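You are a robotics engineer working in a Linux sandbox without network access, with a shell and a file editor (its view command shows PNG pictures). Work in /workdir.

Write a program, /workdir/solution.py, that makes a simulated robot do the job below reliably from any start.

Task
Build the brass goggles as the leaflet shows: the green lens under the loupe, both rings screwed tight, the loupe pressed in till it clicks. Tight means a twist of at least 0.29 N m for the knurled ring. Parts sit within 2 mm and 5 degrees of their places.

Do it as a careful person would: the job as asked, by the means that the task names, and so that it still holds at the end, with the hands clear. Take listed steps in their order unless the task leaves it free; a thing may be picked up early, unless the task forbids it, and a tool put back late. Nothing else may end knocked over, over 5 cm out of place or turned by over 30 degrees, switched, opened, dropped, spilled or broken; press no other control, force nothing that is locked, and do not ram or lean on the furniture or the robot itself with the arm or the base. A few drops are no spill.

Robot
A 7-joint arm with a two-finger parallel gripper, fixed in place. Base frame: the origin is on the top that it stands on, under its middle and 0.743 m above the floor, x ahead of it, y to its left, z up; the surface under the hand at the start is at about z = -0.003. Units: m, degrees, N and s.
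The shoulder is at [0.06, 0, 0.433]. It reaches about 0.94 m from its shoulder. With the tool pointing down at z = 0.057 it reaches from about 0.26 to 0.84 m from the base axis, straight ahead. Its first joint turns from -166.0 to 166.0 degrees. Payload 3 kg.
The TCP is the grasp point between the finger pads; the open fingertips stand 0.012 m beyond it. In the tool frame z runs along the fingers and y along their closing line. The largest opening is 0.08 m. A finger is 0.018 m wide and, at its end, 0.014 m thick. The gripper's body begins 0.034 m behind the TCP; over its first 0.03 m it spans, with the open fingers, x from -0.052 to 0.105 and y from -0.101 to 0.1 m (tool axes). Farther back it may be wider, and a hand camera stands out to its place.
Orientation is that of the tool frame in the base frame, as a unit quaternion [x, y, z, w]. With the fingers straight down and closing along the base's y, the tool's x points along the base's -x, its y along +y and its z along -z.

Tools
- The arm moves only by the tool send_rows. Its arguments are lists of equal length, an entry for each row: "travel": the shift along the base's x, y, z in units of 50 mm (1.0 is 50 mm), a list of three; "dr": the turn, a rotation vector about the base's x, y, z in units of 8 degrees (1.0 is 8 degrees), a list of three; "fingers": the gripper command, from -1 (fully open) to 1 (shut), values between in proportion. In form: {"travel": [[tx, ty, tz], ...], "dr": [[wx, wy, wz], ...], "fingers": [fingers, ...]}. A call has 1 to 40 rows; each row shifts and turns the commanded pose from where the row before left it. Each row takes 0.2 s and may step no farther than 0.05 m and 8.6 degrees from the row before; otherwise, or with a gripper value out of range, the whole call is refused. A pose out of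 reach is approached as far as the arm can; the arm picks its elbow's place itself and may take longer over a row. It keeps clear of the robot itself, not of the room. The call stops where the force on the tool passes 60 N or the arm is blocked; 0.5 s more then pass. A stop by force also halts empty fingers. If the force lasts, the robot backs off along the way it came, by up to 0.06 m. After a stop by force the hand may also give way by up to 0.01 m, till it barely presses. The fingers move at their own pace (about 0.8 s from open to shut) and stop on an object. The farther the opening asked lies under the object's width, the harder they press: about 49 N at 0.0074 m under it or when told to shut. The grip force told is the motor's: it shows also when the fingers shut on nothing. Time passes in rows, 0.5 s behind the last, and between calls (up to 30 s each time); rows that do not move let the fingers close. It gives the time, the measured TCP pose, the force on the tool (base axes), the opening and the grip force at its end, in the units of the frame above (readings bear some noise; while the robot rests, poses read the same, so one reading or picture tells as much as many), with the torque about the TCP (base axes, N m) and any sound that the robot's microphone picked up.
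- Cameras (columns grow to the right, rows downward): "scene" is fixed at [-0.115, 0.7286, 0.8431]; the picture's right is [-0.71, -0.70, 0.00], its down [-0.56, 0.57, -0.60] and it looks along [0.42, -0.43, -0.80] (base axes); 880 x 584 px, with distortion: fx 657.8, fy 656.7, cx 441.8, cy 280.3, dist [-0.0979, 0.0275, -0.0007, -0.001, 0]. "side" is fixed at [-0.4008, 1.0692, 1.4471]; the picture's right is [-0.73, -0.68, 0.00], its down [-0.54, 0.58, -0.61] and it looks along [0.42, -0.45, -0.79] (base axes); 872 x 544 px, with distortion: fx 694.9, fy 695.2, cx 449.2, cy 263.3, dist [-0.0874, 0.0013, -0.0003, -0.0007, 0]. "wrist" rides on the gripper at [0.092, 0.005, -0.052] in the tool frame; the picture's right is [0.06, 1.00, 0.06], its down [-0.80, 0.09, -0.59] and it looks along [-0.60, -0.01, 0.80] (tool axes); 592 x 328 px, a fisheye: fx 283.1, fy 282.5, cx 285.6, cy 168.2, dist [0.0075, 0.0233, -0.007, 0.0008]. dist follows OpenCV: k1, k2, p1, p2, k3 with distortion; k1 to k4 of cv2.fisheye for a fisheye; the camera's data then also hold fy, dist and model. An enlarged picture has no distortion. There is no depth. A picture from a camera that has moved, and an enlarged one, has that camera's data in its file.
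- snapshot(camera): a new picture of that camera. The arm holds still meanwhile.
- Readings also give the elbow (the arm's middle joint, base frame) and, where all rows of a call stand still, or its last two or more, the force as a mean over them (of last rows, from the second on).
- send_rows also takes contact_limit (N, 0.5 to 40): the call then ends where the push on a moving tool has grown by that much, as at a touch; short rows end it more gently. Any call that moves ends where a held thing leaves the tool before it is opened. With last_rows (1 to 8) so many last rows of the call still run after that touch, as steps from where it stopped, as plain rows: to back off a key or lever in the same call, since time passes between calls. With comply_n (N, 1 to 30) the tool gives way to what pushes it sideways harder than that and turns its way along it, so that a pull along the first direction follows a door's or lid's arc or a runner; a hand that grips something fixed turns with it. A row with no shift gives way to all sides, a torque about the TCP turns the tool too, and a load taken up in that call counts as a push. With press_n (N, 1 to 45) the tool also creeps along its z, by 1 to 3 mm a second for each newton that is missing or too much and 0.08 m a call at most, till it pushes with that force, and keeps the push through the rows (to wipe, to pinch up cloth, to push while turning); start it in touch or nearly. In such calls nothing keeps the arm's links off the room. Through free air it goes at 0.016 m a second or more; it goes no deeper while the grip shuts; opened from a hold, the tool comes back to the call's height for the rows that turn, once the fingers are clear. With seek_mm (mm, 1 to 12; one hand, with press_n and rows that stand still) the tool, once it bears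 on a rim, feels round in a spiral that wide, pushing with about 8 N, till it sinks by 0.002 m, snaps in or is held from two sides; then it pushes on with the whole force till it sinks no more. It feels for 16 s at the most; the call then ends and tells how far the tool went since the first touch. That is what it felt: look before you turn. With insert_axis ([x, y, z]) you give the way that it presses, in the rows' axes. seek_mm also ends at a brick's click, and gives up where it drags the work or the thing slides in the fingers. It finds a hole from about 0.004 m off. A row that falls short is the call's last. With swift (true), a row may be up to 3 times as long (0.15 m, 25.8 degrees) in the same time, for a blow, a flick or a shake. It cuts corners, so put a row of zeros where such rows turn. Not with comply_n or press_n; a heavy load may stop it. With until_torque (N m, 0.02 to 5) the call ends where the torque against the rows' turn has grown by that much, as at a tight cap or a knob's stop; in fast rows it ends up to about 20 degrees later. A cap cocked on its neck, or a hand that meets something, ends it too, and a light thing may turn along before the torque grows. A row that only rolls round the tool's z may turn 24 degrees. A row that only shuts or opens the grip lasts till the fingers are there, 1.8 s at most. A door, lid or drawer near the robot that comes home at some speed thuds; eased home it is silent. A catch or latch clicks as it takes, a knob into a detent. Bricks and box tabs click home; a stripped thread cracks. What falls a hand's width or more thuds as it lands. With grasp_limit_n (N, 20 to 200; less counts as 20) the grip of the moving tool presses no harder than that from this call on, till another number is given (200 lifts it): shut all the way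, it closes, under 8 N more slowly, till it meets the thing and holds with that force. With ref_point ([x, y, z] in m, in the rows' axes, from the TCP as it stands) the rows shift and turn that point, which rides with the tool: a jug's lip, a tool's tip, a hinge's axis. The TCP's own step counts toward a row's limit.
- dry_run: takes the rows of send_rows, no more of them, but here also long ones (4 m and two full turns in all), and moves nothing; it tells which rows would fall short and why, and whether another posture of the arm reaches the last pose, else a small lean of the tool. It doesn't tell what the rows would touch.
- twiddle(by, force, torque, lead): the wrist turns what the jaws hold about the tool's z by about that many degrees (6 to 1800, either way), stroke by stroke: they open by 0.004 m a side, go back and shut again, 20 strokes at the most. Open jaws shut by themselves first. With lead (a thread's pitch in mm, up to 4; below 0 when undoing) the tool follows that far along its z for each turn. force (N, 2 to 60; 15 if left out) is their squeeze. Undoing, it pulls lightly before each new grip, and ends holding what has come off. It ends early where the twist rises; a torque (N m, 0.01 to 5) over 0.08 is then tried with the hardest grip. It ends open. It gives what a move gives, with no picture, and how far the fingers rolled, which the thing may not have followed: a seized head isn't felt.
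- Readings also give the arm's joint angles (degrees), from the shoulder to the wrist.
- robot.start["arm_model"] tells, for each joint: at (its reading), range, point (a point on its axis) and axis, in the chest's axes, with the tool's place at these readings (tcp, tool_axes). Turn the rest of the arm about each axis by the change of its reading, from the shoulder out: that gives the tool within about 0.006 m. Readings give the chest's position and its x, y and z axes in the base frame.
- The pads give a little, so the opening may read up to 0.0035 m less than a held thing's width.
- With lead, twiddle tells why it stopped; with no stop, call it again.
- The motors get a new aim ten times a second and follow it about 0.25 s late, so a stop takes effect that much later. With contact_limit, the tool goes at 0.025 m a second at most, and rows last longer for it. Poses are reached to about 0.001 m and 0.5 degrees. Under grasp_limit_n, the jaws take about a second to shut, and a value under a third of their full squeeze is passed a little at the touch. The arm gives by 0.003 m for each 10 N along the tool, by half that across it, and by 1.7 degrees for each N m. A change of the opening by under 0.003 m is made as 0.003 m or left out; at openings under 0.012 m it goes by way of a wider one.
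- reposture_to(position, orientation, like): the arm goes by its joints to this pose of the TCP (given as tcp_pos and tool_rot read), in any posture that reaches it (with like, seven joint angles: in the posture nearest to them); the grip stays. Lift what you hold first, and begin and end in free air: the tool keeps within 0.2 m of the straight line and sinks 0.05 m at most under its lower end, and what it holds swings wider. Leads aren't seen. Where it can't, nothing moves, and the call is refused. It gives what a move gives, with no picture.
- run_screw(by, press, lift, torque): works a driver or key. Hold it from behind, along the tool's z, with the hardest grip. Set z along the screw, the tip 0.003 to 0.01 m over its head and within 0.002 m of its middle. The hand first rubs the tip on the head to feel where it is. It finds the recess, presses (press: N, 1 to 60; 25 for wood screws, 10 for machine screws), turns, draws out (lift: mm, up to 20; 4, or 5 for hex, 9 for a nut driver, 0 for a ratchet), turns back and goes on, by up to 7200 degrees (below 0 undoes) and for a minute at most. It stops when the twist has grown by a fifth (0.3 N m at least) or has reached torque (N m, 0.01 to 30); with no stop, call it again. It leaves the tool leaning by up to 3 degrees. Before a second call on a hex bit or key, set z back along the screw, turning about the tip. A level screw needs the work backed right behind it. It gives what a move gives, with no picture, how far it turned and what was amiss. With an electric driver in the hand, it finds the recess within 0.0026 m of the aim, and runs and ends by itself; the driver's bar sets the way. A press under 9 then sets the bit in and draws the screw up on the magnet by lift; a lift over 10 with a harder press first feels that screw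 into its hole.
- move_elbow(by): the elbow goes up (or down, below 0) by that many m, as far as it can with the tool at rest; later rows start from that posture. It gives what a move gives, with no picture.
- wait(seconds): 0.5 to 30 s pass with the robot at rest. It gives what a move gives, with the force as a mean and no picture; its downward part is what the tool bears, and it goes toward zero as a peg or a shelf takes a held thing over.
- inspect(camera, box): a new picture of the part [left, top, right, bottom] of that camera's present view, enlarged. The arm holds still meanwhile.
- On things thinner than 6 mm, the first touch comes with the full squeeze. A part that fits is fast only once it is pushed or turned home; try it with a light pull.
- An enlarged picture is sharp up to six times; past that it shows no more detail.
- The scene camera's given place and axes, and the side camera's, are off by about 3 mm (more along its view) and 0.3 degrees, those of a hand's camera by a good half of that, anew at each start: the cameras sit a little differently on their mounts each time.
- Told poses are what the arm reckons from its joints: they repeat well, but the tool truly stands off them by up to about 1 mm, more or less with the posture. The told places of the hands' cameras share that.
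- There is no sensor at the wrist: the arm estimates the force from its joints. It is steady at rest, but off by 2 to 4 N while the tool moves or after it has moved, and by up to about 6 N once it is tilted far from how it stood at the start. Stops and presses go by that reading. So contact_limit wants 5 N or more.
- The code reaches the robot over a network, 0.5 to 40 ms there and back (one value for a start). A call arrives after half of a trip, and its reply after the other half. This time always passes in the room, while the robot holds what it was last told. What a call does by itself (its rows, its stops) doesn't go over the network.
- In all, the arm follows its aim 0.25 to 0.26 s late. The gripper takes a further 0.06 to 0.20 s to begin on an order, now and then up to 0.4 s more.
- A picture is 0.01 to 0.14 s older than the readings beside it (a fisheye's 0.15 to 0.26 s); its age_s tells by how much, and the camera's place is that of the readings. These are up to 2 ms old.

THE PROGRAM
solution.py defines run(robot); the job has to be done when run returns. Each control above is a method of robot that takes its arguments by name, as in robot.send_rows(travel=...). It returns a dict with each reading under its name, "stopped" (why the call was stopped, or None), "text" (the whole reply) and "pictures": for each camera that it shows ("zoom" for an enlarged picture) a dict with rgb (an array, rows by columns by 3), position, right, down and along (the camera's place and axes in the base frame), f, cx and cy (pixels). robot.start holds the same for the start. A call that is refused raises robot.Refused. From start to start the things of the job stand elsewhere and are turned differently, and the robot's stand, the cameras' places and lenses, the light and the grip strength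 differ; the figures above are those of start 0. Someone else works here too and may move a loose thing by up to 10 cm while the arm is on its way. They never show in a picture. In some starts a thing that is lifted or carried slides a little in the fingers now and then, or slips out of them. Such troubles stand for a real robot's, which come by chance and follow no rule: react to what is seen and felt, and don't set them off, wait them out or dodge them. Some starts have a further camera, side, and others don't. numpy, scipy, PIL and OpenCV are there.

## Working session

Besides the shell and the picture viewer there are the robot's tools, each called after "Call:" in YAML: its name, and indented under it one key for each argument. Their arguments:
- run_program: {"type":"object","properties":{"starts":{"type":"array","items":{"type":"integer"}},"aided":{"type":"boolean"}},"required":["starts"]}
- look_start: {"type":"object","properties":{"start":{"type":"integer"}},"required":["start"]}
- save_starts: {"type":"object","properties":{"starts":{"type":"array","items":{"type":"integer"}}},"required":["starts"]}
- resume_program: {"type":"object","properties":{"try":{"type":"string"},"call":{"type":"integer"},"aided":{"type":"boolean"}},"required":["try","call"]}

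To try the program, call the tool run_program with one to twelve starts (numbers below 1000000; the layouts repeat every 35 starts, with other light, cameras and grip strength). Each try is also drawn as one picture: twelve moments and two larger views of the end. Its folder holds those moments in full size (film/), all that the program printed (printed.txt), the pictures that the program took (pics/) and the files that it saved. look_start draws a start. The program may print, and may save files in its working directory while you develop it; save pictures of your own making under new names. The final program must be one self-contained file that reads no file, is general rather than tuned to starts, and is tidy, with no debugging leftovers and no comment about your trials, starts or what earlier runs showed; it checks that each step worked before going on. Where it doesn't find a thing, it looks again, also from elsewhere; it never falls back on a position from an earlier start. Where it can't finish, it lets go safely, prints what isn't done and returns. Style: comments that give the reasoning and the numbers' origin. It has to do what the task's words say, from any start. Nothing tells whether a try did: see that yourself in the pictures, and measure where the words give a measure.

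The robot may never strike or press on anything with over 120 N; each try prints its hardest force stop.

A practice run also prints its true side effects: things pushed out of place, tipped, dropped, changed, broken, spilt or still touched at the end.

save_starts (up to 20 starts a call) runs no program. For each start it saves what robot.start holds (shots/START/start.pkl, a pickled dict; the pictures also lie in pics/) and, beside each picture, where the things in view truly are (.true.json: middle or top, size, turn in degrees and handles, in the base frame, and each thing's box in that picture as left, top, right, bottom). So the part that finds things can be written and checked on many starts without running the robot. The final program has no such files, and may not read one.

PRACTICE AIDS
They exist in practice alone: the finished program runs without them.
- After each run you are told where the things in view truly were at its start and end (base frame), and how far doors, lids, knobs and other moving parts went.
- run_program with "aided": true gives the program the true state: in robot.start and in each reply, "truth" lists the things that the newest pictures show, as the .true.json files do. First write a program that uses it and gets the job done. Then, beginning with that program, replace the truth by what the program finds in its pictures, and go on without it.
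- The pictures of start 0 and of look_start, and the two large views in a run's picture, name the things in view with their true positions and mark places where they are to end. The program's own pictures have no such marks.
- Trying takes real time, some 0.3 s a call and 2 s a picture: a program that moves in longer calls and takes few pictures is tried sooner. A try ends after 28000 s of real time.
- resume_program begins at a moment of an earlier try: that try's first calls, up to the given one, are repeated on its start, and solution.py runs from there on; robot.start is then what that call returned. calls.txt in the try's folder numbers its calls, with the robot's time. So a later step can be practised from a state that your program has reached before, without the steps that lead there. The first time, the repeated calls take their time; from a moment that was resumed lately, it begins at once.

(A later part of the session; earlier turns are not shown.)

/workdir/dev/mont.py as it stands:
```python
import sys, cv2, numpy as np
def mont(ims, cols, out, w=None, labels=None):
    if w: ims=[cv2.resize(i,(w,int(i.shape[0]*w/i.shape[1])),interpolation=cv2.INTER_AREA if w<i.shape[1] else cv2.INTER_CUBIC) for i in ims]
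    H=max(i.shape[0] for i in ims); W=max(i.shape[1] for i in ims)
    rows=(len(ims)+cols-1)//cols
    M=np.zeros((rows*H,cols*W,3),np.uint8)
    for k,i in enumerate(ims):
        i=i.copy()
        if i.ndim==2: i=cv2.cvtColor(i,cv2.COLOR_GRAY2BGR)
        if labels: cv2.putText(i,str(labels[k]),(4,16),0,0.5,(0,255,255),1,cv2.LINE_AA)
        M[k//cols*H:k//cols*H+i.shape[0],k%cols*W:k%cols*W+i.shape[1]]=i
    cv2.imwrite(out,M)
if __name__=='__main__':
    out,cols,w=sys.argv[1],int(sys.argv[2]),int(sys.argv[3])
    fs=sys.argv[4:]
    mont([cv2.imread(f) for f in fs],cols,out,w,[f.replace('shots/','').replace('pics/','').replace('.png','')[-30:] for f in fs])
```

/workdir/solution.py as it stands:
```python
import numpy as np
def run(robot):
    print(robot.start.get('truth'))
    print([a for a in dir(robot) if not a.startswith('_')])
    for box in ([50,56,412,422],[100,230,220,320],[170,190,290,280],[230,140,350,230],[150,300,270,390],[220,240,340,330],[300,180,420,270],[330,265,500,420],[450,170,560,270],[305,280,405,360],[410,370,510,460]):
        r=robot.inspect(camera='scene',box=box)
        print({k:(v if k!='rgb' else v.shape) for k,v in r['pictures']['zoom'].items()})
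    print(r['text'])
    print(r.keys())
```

View /workdir/my/m1.png

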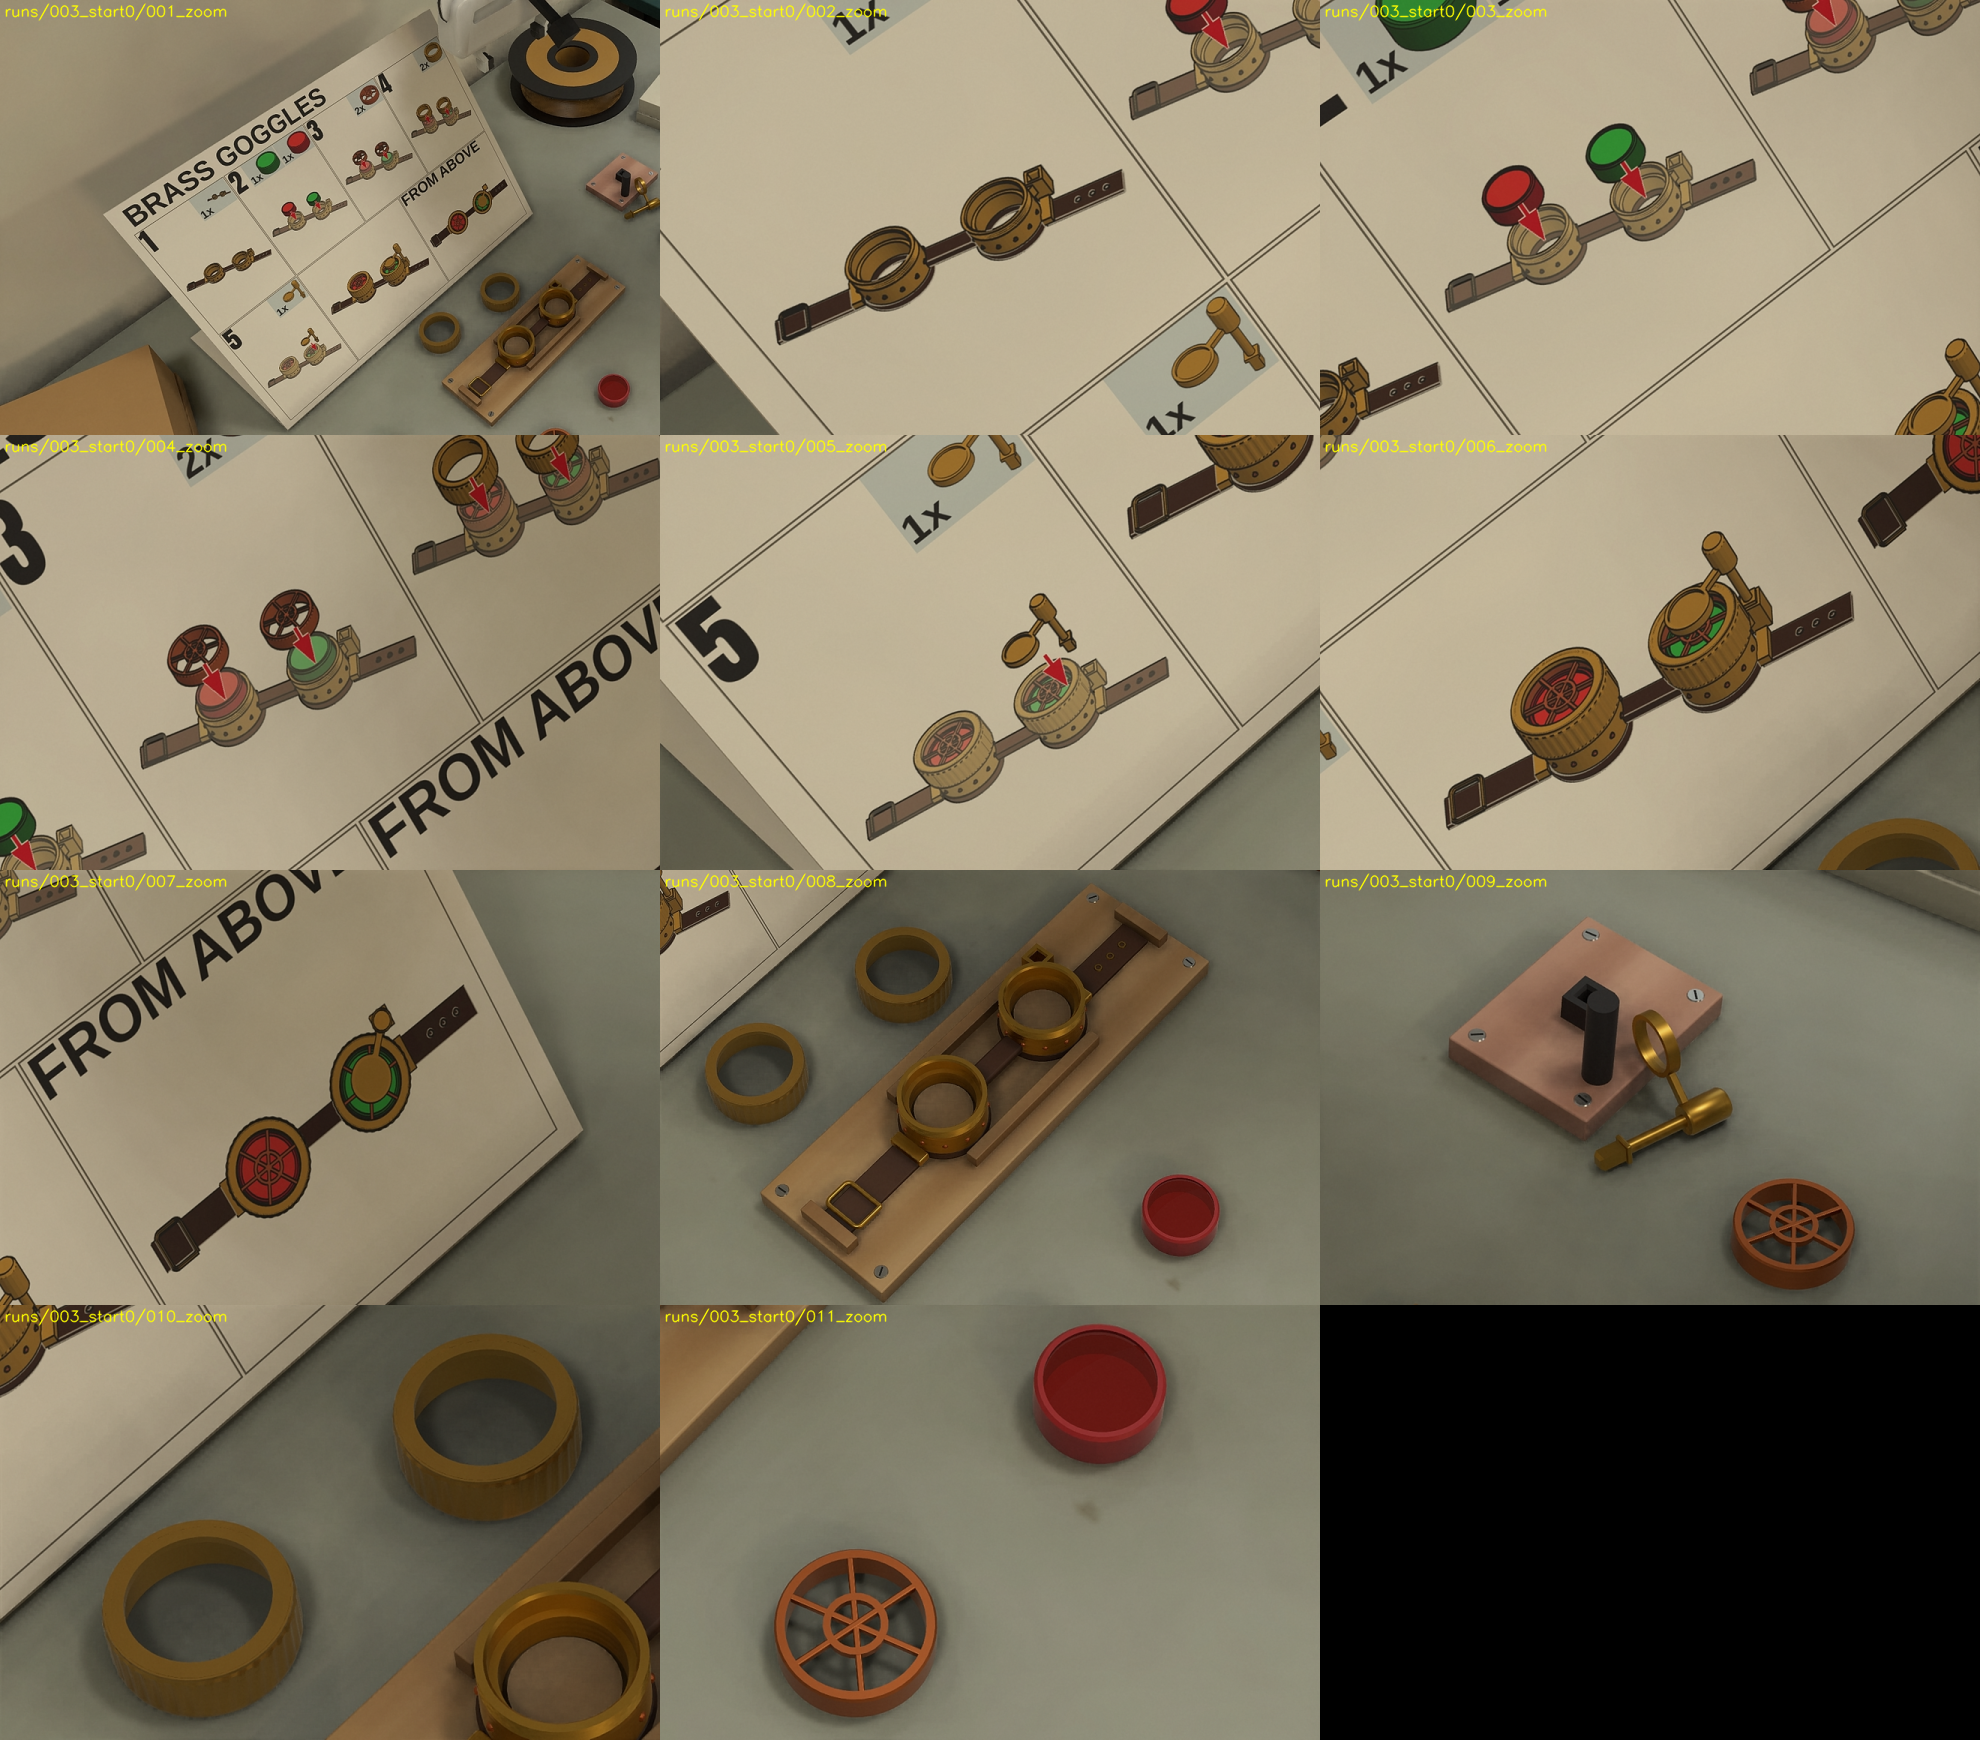

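```bash
cd /workdir; python3 - <<'E'
import json,pickle,os,glob,numpy as np
for s in range(40):
    al={}
    for f in glob.glob(f'/workdir/shots/{s}/pics/*.true.json'):
        for t in json.load(open(f))['things']: al[(t['name'],tuple(t['centre']))]=t
    T=list(al.values())
    out=f'{s:2d} '
    for n in ['red lens','green lens','lens guard','knurled ring','clip-on loupe','goggle frame']:
        ts=[t for t in T if t['name']==n]
        if not ts: out+=' --'; continue
        out+=' |'+n.split()[-1][:2]+' '+str([int(round(x*1000)) for x in ts[0]['size']][(0 if n=='goggle frame' else 1):]).replace(' ','')
        for t in ts: out+=f" r{np.hypot(*t['centre'][:2]):.2f}"+(f"/t{t['tilt']}" if t['tilt'] else '')
    print(out)
E
python3 dev/mont.py my/m0.png 4 500 $(for i in $(seq 9 32); do echo shots/$i/pics/000_scene.png; done)
```

```text
 0  |le [39,17] r0.41 |le [39,17] r0.69 |gu [46,11] r0.51 r0.29 |ri [54,20] r0.60 r0.52 |lo [43,60] r0.36/t87 |fr [240,55,27] r0.48
 1  -- -- -- -- -- --
 2  |le [38,16] r0.20 |le [38,16] r0.80 |gu [45,11] r0.59 r0.41 |ri [52,19] r0.74 r0.55 |lo [41,57] r0.48/t90 |fr [232,53,26] r0.59
 3  |le [36,15] r0.34 |le [36,15] r0.40 |gu [42,10] r0.57 r0.66 |ri [49,18] r0.79 r0.49 |lo [39,54] r0.65/t101 --
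 4  |le [37,15] r0.49 |le [37,15] r0.42 |gu [43,11] r0.28 r0.61 |ri [50,18] r0.48 r0.56 |lo [40,56] r0.73/t90 |fr [224,52,25] r0.48
 5  |le [40,17] r0.64 |le [40,17] r0.45 |gu [48,12] r0.61 r0.32 |ri [55,20] r0.75 r0.37 |lo [44,61] r0.66/t90 |fr [246,57,28] r0.46
 6  |le [41,17] r0.70 |le [41,17] r0.46 |gu [48,12] r0.31 r0.42 |ri [56,20] r0.58 r0.47 |lo [44,62] r0.50/t90 |fr [248,57,28] r0.45
 7  |le [35,15] r0.36 |le [35,15] r0.75 |gu [42,10] r0.52 r0.48 |ri [49,18] r0.66 r0.62 |lo [39,54] r0.43/t76 |fr [217,50,24] r0.60
 8  |le [39,16] r0.57 |le [39,16] r0.51 |gu [46,11] r0.65 r0.76 |ri [53,20] r0.39 r0.45 |lo [42,59] r0.36/t90 |fr [238,55,27] r0.53
 9  |le [38,16] r0.74 |le [38,16] r0.59 |gu [44,11] r0.49 r0.47 |ri [51,19] r0.62 r0.48 |lo [41,57] r0.36/t90 |fr [229,53,26] r0.54
10  |le [37,15] r0.44 |le [37,15] r0.62 |gu [43,11] r0.78 r0.65 |ri [50,18] r0.46 r0.35 |lo [40,55] r0.38/t90 |fr [223,51,25] r0.54
11  |le [40,17] r0.42 |le [40,17] r0.77 |gu [48,12] r0.68 r0.40 |ri [55,20] r0.80 r0.52 |lo [44,61] r0.48/t90 |fr [247,57,28] r0.57
12  |le [36,15] r0.34 |le [36,15] r0.71 |gu [42,10] r0.24 r0.46 |ri [49,18] r0.43 r0.27 |lo [39,54] r0.32/t90 |fr [218,50,24] r0.39
13  |le [35,15] r0.67 |le [35,15] r0.53 |gu [42,10] r0.78 r0.48 |ri [48,18] r0.41 r0.74 |lo [38,53] r0.38/t90 |fr [215,49,24] r0.53
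14  |le [39,16] r0.57 |le [39,16] r0.75 |gu [46,11] r0.66 r0.21 |ri [53,19] r0.47 r0.34 |lo [42,59] r0.53/t90 |fr [238,55,27] r0.50
15  |le [41,17] r0.55 |le [41,17] r0.78 |gu [48,12] r0.80 r0.66 |ri [56,21] r0.58 r0.49 |lo [45,62] r0.67/t90 |fr [250,58,28] r0.61
16  |le [41,17] r0.42 |le [41,17] r0.25 |gu [48,12] r0.21 r0.39 |ri [56,20] r0.33 r0.61 |lo [44,62] r0.46/t90 --
17  |le [36,15] r0.30 |le [36,15] r0.54 |gu [42,10] r0.59 r0.53 |ri [49,18] r0.49 r0.38 |lo [39,54] r0.28/t90 --
18  |le [40,17] r0.60 |le [40,17] r0.68 |gu [47,12] r0.52 r0.35 |ri [55,20] r0.47 r0.30 |lo [44,61] r0.29/t90 |fr [245,56,27] r0.39
19  |le [38,16] r0.41 |le [38,16] r0.61 |gu [45,11] r0.43 r0.57 |ri [52,19] r0.81 r0.35 |lo [41,57] r0.45/t89 --
20  |le [39,16] r0.66 |le [39,16] r0.31 |gu [46,11] r0.75 r0.48 |ri [53,20] r0.83 r0.36 |lo [43,59] r0.51/t69 |fr [239,55,27] r0.59
21  |le [38,16] r0.79 |le [38,16] r0.39 |gu [44,11] r0.72 r0.83 |ri [52,19] r0.67 r0.63 |lo [41,57] r0.56/t90 |fr [230,53,26] r0.59
22  |le [37,16] r0.43 |le [37,16] r0.44 |gu [44,11] r0.39 r0.63 |ri [51,19] r0.75 r0.61 |lo [41,57] r0.26/t90 |fr [229,53,26] r0.46
23  |le [41,17] r0.56 |le [41,17] r0.51 |gu [48,12] r0.77 r0.67 |ri [56,20] r0.46 r0.52 |lo [44,62] r0.40/t90 |fr [249,57,28] r0.53
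24  |le [36,15] r0.74 |le [36,15] r0.46 |gu [42,10] r0.81 r0.55 |ri [49,18] r0.65 r0.55 |lo [39,54] r0.36/t90 |fr [218,50,24] r0.61
25  |le [40,17] r0.63 |le [40,17] r0.46 |gu [48,12] r0.51 r0.34 |ri [55,20] r0.79 r0.72 |lo [44,61] r0.30/t73 |fr [246,57,28] r0.56
26  |le [37,16] r0.72 |le [37,16] r0.35 |gu [44,11] r0.39 r0.24 |ri [51,19] r0.45 r0.57 |lo [41,57] r0.30/t90 |fr [229,53,26] r0.46
27  |le [36,15] r0.51 |le [36,15] r0.27 |gu [42,10] r0.56 r0.43 |ri [49,18] r0.54 r0.49 |lo [39,54] r0.42/t85 |fr [219,50,25] r0.50
28  |le [38,16] r0.51 |le [38,16] r0.34 |gu [45,11] r0.41 r0.55 |ri [52,19] r0.82 r0.69 |lo [41,58] r0.35/t90 |fr [233,54,26] r0.52
29  |le [36,15] r0.48 |le [36,15] r0.52 |gu [42,10] r0.80 r0.56 |ri [49,18] r0.55 r0.82 |lo [39,54] r0.33/t90 |fr [217,50,24] r0.61
30  |le [36,15] r0.55 |le [36,15] r0.54 |gu [42,10] r0.34 r0.37 |ri [49,18] r0.78 r0.42 |lo [39,54] r0.41/t90 |fr [219,50,25] r0.51
31  |le [39,16] r0.58 |le [39,16] r0.62 |gu [46,11] r0.19 r0.53 |ri [53,20] r0.52 r0.72 |lo [42,59] r0.32/t69 |fr [238,55,27] r0.45
32  |le [41,17] r0.33 |le [41,17] r0.74 |gu [48,12] r0.66 r0.57 |ri [56,21] r0.84 r0.60 |lo [45,62] r0.36/t90 |fr [251,58,28] r0.58
33  |le [36,15] r0.82 |le [36,15] r0.75 |gu [43,10] r0.85 r0.46 |ri [50,18] r0.65 r0.59 |lo [39,55] r0.41/t90 --
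34  |le [40,17] r0.69 |le [40,17] r0.44 |gu [47,12] r0.47 r0.48 |ri [55,20] r0.65 r0.40 |lo [44,61] r0.33/t90 |fr [244,56,27] r0.51
35  |le [39,17] r0.41 |le [39,17] r0.69 |gu [46,11] r0.51 r0.29 |ri [54,20] r0.60 r0.52 |lo [43,60] r0.35/t90 |fr [240,55,27] r0.48
36  -- -- -- -- -- --
37  |le [38,16] r0.20 |le [38,16] r0.80 |gu [45,11] r0.59 r0.41 |ri [52,19] r0.74 r0.55 |lo [41,57] r0.47/t90 |fr [232,53,26] r0.59
38  |le [36,15] r0.34 |le [36,15] r0.67 |gu [42,10] r0.57 r0.39 |ri [49,18] r0.79 r0.49 |lo [39,54] r0.66/t90 |fr [219,50,24] r0.57
39  |le [37,15] r0.49 |le [37,15] r0.42 |gu [43,11] r0.28 r0.61 |ri [50,18] r0.48 r0.56 |lo [40,56] r0.72/t90 |fr [224,52,25] r0.48
```

View /workdir/my/m0.png

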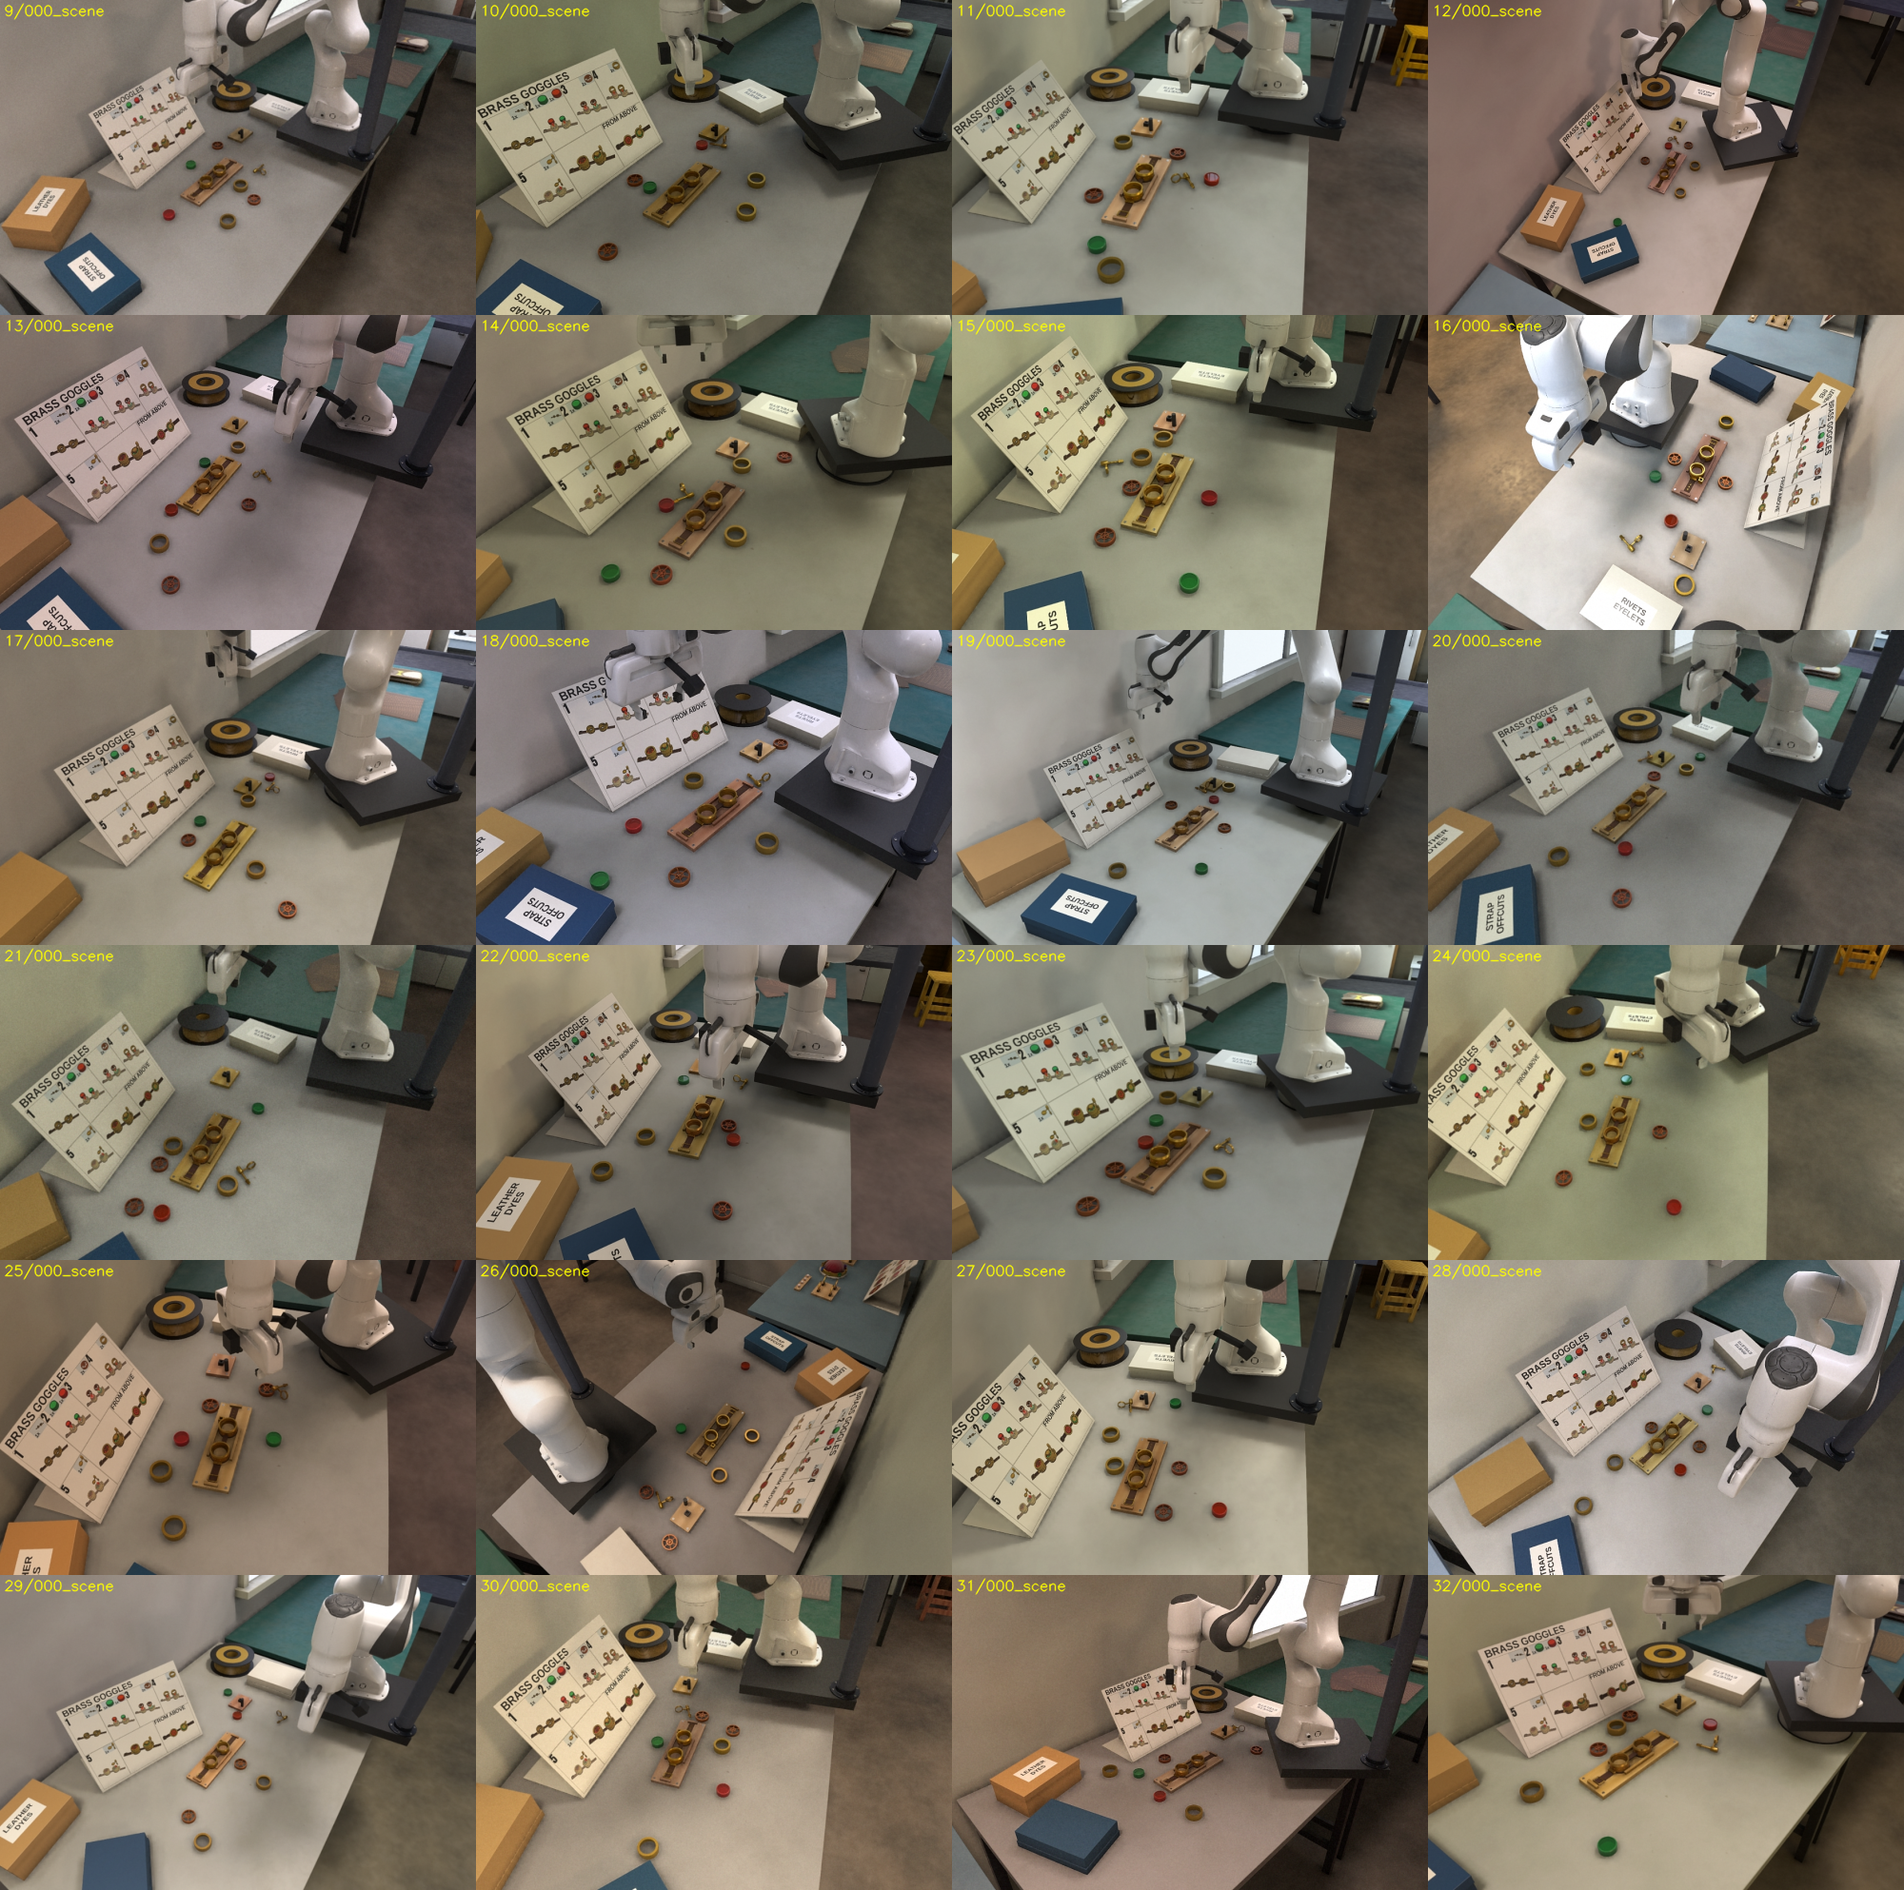

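```bash
cd /workdir
cat > dev/base.py <<'E'
import numpy as np, pickle, cv2, time
from scipy.spatial.transform import Rotation as Rot
def down(yaw, tilt=0.0):
    """tool pointing down, camera (tool x) toward azimuth yaw; tilt about tool y"""
    c,s=np.cos(np.radians(yaw)),np.sin(np.radians(yaw))
    R=np.array([[c,s,0],[s,-c,0],[0,0,-1.]])
    return R@Rot.from_euler('y',tilt,degrees=True).as_matrix()
def project(c,P):
    X=(np.atleast_2d(P)-c['position'])@np.array([c['right'],c['down'],c['along']]).T
    x,y=X[:,0]/X[:,2],X[:,1]/X[:,2]
    m=c.get('model')
    if m=='fisheye':
        r=np.hypot(x,y)+1e-12;t=np.arctan(r);k=c['dist']
        g=t*(1+k[0]*t**2+k[1]*t**4+k[2]*t**6+k[3]*t**8)/r; x,y=x*g,y*g
    elif m=='radial':
        k1,k2,p1,p2,k3=c['dist'];r2=x*x+y*y;g=1+k1*r2+k2*r2**2+k3*r2**3
        x,y=x*g+2*p1*x*y+p2*(r2+2*x*x),y*g+p1*(r2+2*y*y)+2*p2*x*y
    return np.c_[c['f']*x+c['cx'],c.get('fy',c['f'])*y+c['cy']]
class Arm:
    def __init__(s,robot):
        s.r=robot; s.log=[]; s.take(robot.start); s.f=1-2*robot.start['gripper_width']/0.08
        s.f=float(np.clip(s.f,-1,1))
        w=robot.start['pictures'].get('wrist') or robot.snapshot(camera='wrist')['pictures']['wrist']
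        s.cam={k:v for k,v in w.items() if k!='rgb'}
        s.cam['position']=s.R.T@(w['position']-s.p)
        for k in('right','down','along'): s.cam[k]=s.R.T@w[k]
    def take(s,r):
        s.last=r; s.p=np.array(r['tcp_pos']); s.R=Rot.from_quat(r['tool_rot']).as_matrix(); s.q=np.array(r['joint angles']); return r
    def show(s,tag=''):
        r=s.last
        extra={k:v for k,v in r.items() if k not in('text','pictures','truth','tcp_pos','tool_rot','force','wrist_torque','gripper_width','finger_force','joint angles','elbow','chest position','chest axes','time_s') and v is not None}
        print(tag,'t',r['time_s'],'p',r['tcp_pos'],'F',r['force'],'T',r['wrist_torque'],'w',r['gripper_width'],r['finger_force'],'q',np.round(s.q).astype(int).tolist(),extra)
    def move(s,p=None,R=None,step=0.04,ang=7.5,hold=0,**kw):
        d=np.zeros(3) if p is None else np.array(p)-s.p
        w=np.zeros(3) if R is None else Rot.from_matrix(R@s.R.T).as_rotvec(degrees=True)
        n=int(min(40-hold,max(1,np.ceil(np.linalg.norm(d)/step),np.ceil(np.linalg.norm(w)/ang))))
        return s.take(s.r.send_rows(travel=[(d/n/.05).tolist()]*n+[[0,0,0]]*hold,dr=[(w/n/8).tolist()]*n+[[0,0,0]]*hold,fingers=[s.f]*(n+hold),**kw))
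    def grip(s,w,n=2,**kw):
        s.f=float(np.clip(1-2*w/0.08,-1,1))
        return s.take(s.r.send_rows(travel=[[0,0,0]]*n,dr=[[0,0,0]]*n,fingers=[s.f]*n,**kw))
    def wcam(s):
        c=dict(s.cam); c['position']=s.p+s.R@s.cam['position']
        for k in('right','down','along'): c[k]=s.R@s.cam[k]
        return c
    def zoom(s,P,rad,tag,camera='wrist'):
        c=s.wcam() if camera=='wrist' else s.r.start['pictures'][camera]
        W,H=(592,328) if camera=='wrist' else c['rgb'].shape[1::-1]
        u=project(c,P)[0]; h=c['f']*rad/np.linalg.norm(np.array(P)-c['position'])
        box=[int(max(0,u[0]-h)),int(max(0,u[1]-h)),int(min(W,u[0]+h)),int(min(H,u[1]+h))]
        r=s.r.inspect(camera=camera,box=box)
        s.log.append(dict(tag=tag,pic=r['pictures']['zoom'],p=s.p,R=s.R,q=s.q,box=box,truth=r.get('truth'),w=s.last['gripper_width']))
        return r
    def save(s): pickle.dump(s.log,open('log.pkl','wb'))
def things(r,name): return [t for t in r['truth'] if t['name']==name]
E
cat > dev/e1.py <<'E'
def run(robot):
    a=Arm(robot); S=robot.start
    fr=things(S,'goggle frame')[0]; c=np.array(fr['centre']); u=np.array([np.cos(np.radians(fr['yaw'])),np.sin(np.radians(fr['yaw'])),0])
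    t0=time.time()
    a.move([0.35,0.25,0.25],down(180)); a.show(); print(a.last['text'],list(a.last['pictures']),time.time()-t0)
    for yaw in (180,120,240,300):
        t0=time.time()
        tgt=c+u*0.04+[0,0,0.075]
        a.move(tgt,down(yaw)); a.show(np.round(tgt,4)); t1=time.time()
        a.grip(0.08); a.show()
        r=a.zoom(c+u*0.045,0.042,'cup'); print(r['text'],r['pictures']['zoom']['rgb'].shape,t1-t0,time.time()-t1)
        a.zoom(c,0.08,'frame')
    lo=np.array(things(S,'clip-on loupe')[0]['centre'])
    a.move([0.33,0.25,0.15],down(240))
    for yaw in (270,180,90):
        a.move(lo+[0,0,0.085],down(yaw)); a.show(); a.grip(0.08)
        a.zoom(lo,0.04,'loupe')
        a.zoom([0.395,0.11,0.02],0.06,'stand')
    a.move([0.33,0.25,0.15],down(180))
    for n,k in(('red lens',0),('lens guard',0),('knurled ring',1)):
        p=np.array(things(S,n)[k]['centre'])
        a.move(p+[0,0,0.12],down(180))
        for yaw in(180,250):
            a.move(p+[0,0,0.08],down(yaw)); a.show(); a.grip(0.08)
            a.zoom(p,0.035,n)
    a.move([0.25,0.3,0.2],down(180))
    for w in(0.08,0.04,0.0):
        a.grip(w,5); a.show(); a.zoom(a.p,0.06 if w>0.05 else 0.035,'fingers')
    a.save()
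E
cat dev/base.py dev/e1.py > solution.py
```

```text
(no output)
```

Call:
run_program:
  starts: [0]
  aided: true

```text
start 0: the program ran to its end; ended at 63 s after 59 calls; force stops 0; side effects: none; picture: runs/004_start0/film.png
truly, at the start (base frame, m): red lens middle [0.151, 0.378, 0.005], turned -117.0 degrees; lens guard middle [0.151, 0.482, 0.003], turned -40.0 degrees; green lens middle [0.285, 0.625, 0.005], turned -166.0 degrees; lens guard middle [0.255, 0.128, 0.003], turned 128.0 degrees; knurled ring middle [0.371, 0.475, 0.007], turned 155.0 degrees; knurled ring middle [0.362, 0.376, 0.007], turned 155.0 degrees; clip-on loupe middle [0.341, 0.12, 0.015], turned 164.0 degrees; leaflet middle [0.52, 0.476, 0.139], turned -85.0 degrees; gold filament spool middle [0.603, -0.013, 0.027], turned -89.0 degrees; goggle frame middle [0.282, 0.386, 0.023], turned -86.0 degrees; rivet box middle [0.374, -0.119, 0.021], turned 14.0 degrees
truly, at the end (base frame, m): red lens middle [0.151, 0.378, 0.005], turned -117.0 degrees; lens guard middle [0.151, 0.482, 0.003], turned -40.0 degrees; green lens middle [0.285, 0.625, 0.005], turned -166.0 degrees; lens guard middle [0.255, 0.128, 0.003], turned 128.0 degrees; knurled ring middle [0.371, 0.475, 0.007], turned 155.0 degrees; knurled ring middle [0.362, 0.376, 0.007], turned 155.0 degrees; clip-on loupe middle [0.341, 0.12, 0.015], turned 164.0 degrees; goggle frame middle [0.282, 0.386, 0.023], turned -86.0 degrees; leaflet middle [0.52, 0.476, 0.139], turned -85.0 degrees
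146, -48, 10, -27] {'mean force': [0.3, -0.68, -0.19], "joints allow a turn about the tool's z of": [230.0, -200.0]}
3.70 times; it has an f, cx and cy of its own (592, 592, 3) 0.7168641090393066 1.0562620162963867
 t 19.6 p [0.3419, 0.122, 0.1003] F [3.7, 0.4, 1.3] T [-0.01, 0.2, 0.02] w 0.0799 0.2 q [25, 23, -14, 162, -56, -6, -22] {"joints allow a turn about the tool's z of": [250.0, -210.0]}
 t 24.4 p [0.3406, 0.1207, 0.1006] F [-0.1, -1.0, 1.1] T [-0.03, -0.09, 0.12] w 0.0799 0.1 q [25, 21, -5, 167, -13, -8, 33] {"joints allow a turn about the tool's z of": [160.0, -300.0]}
 t 28.4 p [0.3416, 0.1195, 0.1003] F [-0.4, -2.2, 0.5] T [0.22, -0.07, 0.05] w 0.0799 0.1 q [19, 22, 11, 166, 28, -8, 91] {"joints allow a turn about the tool's z of": [70.0, -360.0]}
 t 34.7 p [0.1515, 0.378, 0.0853] F [-0.6, -1.8, 1.2] T [0.11, -0.13, 0.18] w 0.0799 0.1 q [75, 27, 0, 153, -6, 0, 81] {"joints allow a turn about the tool's z of": [90.0, -340.0]}
 t 38.2 p [0.1504, 0.3774, 0.0847] F [1.0, -2.2, 1.1] T [0.19, 0.08, 0.02] w 0.0799 0.1 q [66, 28, 2, 150, -36, 2, 35] {"joints allow a turn about the tool's z of": [160.0, -270.0]}
 t 42.4 p [0.1515, 0.4822, 0.0832] F [0.9, -2.3, 3.6] T [0.24, -0.07, 0.01] w 0.0799 0.1 q [75, 34, 3, 134, -7, 12, 84] {"joints allow a turn about the tool's z of": [80.0, -330.0]}
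 t 45.9 p [0.1513, 0.4817, 0.0814] F [-1.2, -1.3, 0.0] T [0.0, -0.16, 0.08] w 0.0799 0.0 q [61, 36, 13, 133, -31, 15, 32] {"joints allow a turn about the tool's z of": [150.0, -260.0]}
 t 50.3 p [0.362, 0.3765, 0.0872] F [0.1, 1.0, 2.8] T [-0.04, 0.06, 0.04] w 0.0799 0.0 q [47, 33, 3, 136, -8, 11, 57] {"joints allow a turn about the tool's z of": [110.0, -310.0]}
 t 53.8 p [0.3622, 0.3761, 0.0873] F [-0.7, 0.4, 0.5] T [-0.11, -0.14, 0.05] w 0.0799 0.0 q [33, 34, 13, 135, -32, 14, 5] {"joints allow a turn about the tool's z of": [180.0, -240.0]}
 t 58.9 p [0.2504, 0.2997, 0.2] F [0.2, 0.1, 2.3] T [-0.01, 0.04, -0.04] w 0.0799 0.1 q [40, -1, 18, 164, 2, 17, 57] {'mean force': [0.25, 0.08, 2.37], "joints allow a turn about the tool's z of": [60.0, -260.0]}
 t 61.0 p [0.2504, 0.2997, 0.2] F [0.2, 0.2, 2.3] T [-0.01, 0.05, -0.04] w 0.0401 0.0 q [40, -1, 18, 164, 2, 17, 57] {'mean force': [0.27, 0.11, 2.37], "joints allow a turn about the tool's z of": [60.0, -260.0]}
 t 63.0 p [0.2504, 0.2997, 0.2] F [0.3, 0.0, 2.4] T [0.0, 0.05, -0.05] w 0.0 37.8 q [40, -1, 18, 164, 2, 17, 57] {'mean force': [0.27, 0.1, 2.36], "joints allow a turn about the tool's z of": [60.0, -260.0]}
```

```bash
cd /workdir; d=$(ls -d runs/* | tail -1); ls $d; cut -c1-220 $d/printed.txt
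```

```text
calls.txt
film
film.png
log.pkl
pics
printed.txt
solution.py
 t 1.5 p [0.3497, 0.2495, 0.25] F [0.0, -1.9, 1.9] T [0.16, -0.2, 0.02] w 0.0799 0.0 q [32, -8, 9, 159, 2, 28, 39] {"joints allow a turn about the tool's z of": [80.0, -250.0]}
time_s: 1.5
tcp_pos: [0.3497, 0.2495, 0.25]
tool_rot: [0.0, 1.0, 0.0, 0.001]
force: [0.0, -1.9, 1.9]
wrist_torque: [0.16, -0.2, 0.02]
gripper_width: 0.0799
finger_force: 0.0
joint angles: [32.1, -7.5, 9.1, 159.4, 2.4, 28.0, 39.0]
elbow: [0.0862, 0.0321, 0.757]
joints allow a turn about the tool's z of: [80.0, -250.0]
chest position: [0.0001, 0.0, 0.4331]
chest axes: [[1.0, 0.0, 0.0], [0.0, 1.0, 0.0], [0.0, 0.0, 1.0]] [] 0.5196232795715332
[0.2848 0.3461 0.098 ] t 3.0 p [0.2851, 0.3469, 0.0976] F [-0.5, -0.8, 1.0] T [0.13, -0.13, -0.03] w 0.0799 0.1 q [50, 26, 3, 149, -16, 5, 69] {"joints allow a turn about the tool's z of": [110.0, -320.0]}
 t 4.0 p [0.2851, 0.3461, 0.0974] F [-0.2, -0.9, -0.5] T [0.13, -0.08, -0.02] w 0.0799 0.1 q [50, 26, 3, 149, -16, 5, 69] {'mean force': [-0.14, -0.79, -0.55], "joints allow a turn about the tool's z of": [110.0, -320.0]
3.72 times; it has an f, cx and cy of its own (592, 592, 3) 0.5113515853881836 1.080061912536621
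[0.2848 0.3461 0.098 ] t 6.3 p [0.2854, 0.3464, 0.0986] F [0.1, -1.3, 0.6] T [0.02, -0.03, 0.14] w 0.0799 0.0 q [65, 26, -4, 149, 19, 5, 103] {"joints allow a turn about the tool's z of": [50.0, -360.0]}
 t 7.3 p [0.2855, 0.3465, 0.0987] F [-0.2, -0.9, 0.2] T [-0.01, -0.06, 0.14] w 0.0799 0.1 q [65, 26, -4, 149, 19, 5, 102] {'mean force': [-0.08, -0.89, 0.25], "joints allow a turn about the tool's z of": [50.0, -360.0]}
3.81 times; it has an f, cx and cy of its own (592, 592, 3) 0.7216808795928955 1.4008655548095703
[0.2848 0.3461 0.098 ] t 11.3 p [0.2851, 0.3468, 0.0984] F [-1.1, 0.7, 1.7] T [-0.12, -0.2, 0.04] w 0.0799 0.1 q [44, 26, 6, 148, -30, 6, 20] {"joints allow a turn about the tool's z of": [170.0, -260.0]}
 t 12.2 p [0.2851, 0.3467, 0.0984] F [-1.2, 0.7, 1.6] T [-0.12, -0.2, 0.04] w 0.0799 0.1 q [44, 26, 6, 148, -30, 6, 20] {'mean force': [-1.2, 0.73, 1.7], "joints allow a turn about the tool's z of": [170.0, -260.0]}
3.65 times; it has an f, cx and cy of its own (592, 592, 3) 1.1466028690338135 1.4195342063903809
[0.2848 0.3461 0.098 ] t 14.4 p [0.2856, 0.3451, 0.0986] F [-0.6, -1.2, -0.1] T [0.08, -0.13, 0.06] w 0.0799 0.2 q [30, 28, 17, 146, -48, 10, -27] {"joints allow a turn about the tool's z of": [230.0, -200.0]}
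 t 15.3 p [0.2856, 0.3455, 0.0986] F [0.4, -0.5, -0.1] T [0.03, -0.01, 0.05] w 0.0799 0.0 q [30, 28, 17, 146, -48, 10, -27] {'mean force': [0.3, -0.68, -0.19], "joints allow a turn about the tool's z of": [230.0, -200.0]
3.70 times; it has an f, cx and cy of its own (592, 592, 3) 0.7168641090393066 1.0562620162963867
 t 19.6 p [0.3419, 0.122, 0.1003] F [3.7, 0.4, 1.3] T [-0.01, 0.2, 0.02] w 0.0799 0.2 q [25, 23, -14, 162, -56, -6, -22] {"joints allow a turn about the tool's z of": [250.0, -210.0]}
 t 24.4 p [0.3406, 0.1207, 0.1006] F [-0.1, -1.0, 1.1] T [-0.03, -0.09, 0.12] w 0.0799 0.1 q [25, 21, -5, 167, -13, -8, 33] {"joints allow a turn about the tool's z of": [160.0, -300.0]}
 t 28.4 p [0.3416, 0.1195, 0.1003] F [-0.4, -2.2, 0.5] T [0.22, -0.07, 0.05] w 0.0799 0.1 q [19, 22, 11, 166, 28, -8, 91] {"joints allow a turn about the tool's z of": [70.0, -360.0]}
 t 34.7 p [0.1515, 0.378, 0.0853] F [-0.6, -1.8, 1.2] T [0.11, -0.13, 0.18] w 0.0799 0.1 q [75, 27, 0, 153, -6, 0, 81] {"joints allow a turn about the tool's z of": [90.0, -340.0]}
 t 38.2 p [0.1504, 0.3774, 0.0847] F [1.0, -2.2, 1.1] T [0.19, 0.08, 0.02] w 0.0799 0.1 q [66, 28, 2, 150, -36, 2, 35] {"joints allow a turn about the tool's z of": [160.0, -270.0]}
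 t 42.4 p [0.1515, 0.4822, 0.0832] F [0.9, -2.3, 3.6] T [0.24, -0.07, 0.01] w 0.0799 0.1 q [75, 34, 3, 134, -7, 12, 84] {"joints allow a turn about the tool's z of": [80.0, -330.0]}
 t 45.9 p [0.1513, 0.4817, 0.0814] F [-1.2, -1.3, 0.0] T [0.0, -0.16, 0.08] w 0.0799 0.0 q [61, 36, 13, 133, -31, 15, 32] {"joints allow a turn about the tool's z of": [150.0, -260.0]}
 t 50.3 p [0.362, 0.3765, 0.0872] F [0.1, 1.0, 2.8] T [-0.04, 0.06, 0.04] w 0.0799 0.0 q [47, 33, 3, 136, -8, 11, 57] {"joints allow a turn about the tool's z of": [110.0, -310.0]}
 t 53.8 p [0.3622, 0.3761, 0.0873] F [-0.7, 0.4, 0.5] T [-0.11, -0.14, 0.05] w 0.0799 0.0 q [33, 34, 13, 135, -32, 14, 5] {"joints allow a turn about the tool's z of": [180.0, -240.0]}
 t 58.9 p [0.2504, 0.2997, 0.2] F [0.2, 0.1, 2.3] T [-0.01, 0.04, -0.04] w 0.0799 0.1 q [40, -1, 18, 164, 2, 17, 57] {'mean force': [0.25, 0.08, 2.37], "joints allow a turn about the tool's z of": [60.0, -260.0]}
 t 61.0 p [0.2504, 0.2997, 0.2] F [0.2, 0.2, 2.3] T [-0.01, 0.05, -0.04] w 0.0401 0.0 q [40, -1, 18, 164, 2, 17, 57] {'mean force': [0.27, 0.11, 2.37], "joints allow a turn about the tool's z of": [60.0, -260.0]}
 t 63.0 p [0.2504, 0.2997, 0.2] F [0.3, 0.0, 2.4] T [0.0, 0.05, -0.05] w 0.0 37.8 q [40, -1, 18, 164, 2, 17, 57] {'mean force': [0.27, 0.1, 2.36], "joints allow a turn about the tool's z of": [60.0, -260.0]}
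```

```bash
cd /workdir; python3 - <<'E'
import pickle,sys,cv2
sys.path.insert(0,'dev'); from mont import mont
L=pickle.load(open('runs/004_start0/log.pkl','rb'))
print([(i,l['tag']) for i,l in enumerate(L)])
idx=[0,2,4,6,8,10,12,9,13,14,16,18]
mont([L[i]['pic']['rgb'][:,:,::-1] for i in idx],4,'my/m1.png',490,idx)
idx=[20,21,22]
mont([L[i]['pic']['rgb'][:,:,::-1] for i in idx],3,'my/m2.png',490,idx)
E
```

```text
[(0, 'cup'), (1, 'frame'), (2, 'cup'), (3, 'frame'), (4, 'cup'), (5, 'frame'), (6, 'cup'), (7, 'frame'), (8, 'loupe'), (9, 'stand'), (10, 'loupe'), (11, 'stand'), (12, 'loupe'), (13, 'stand'), (14, 'red lens'), (15, 'red lens'), (16, 'lens guard'), (17, 'lens guard'), (18, 'knurled ring'), (19, 'knurled ring'), (20, 'fingers'), (21, 'fingers'), (22, 'fingers')]
```

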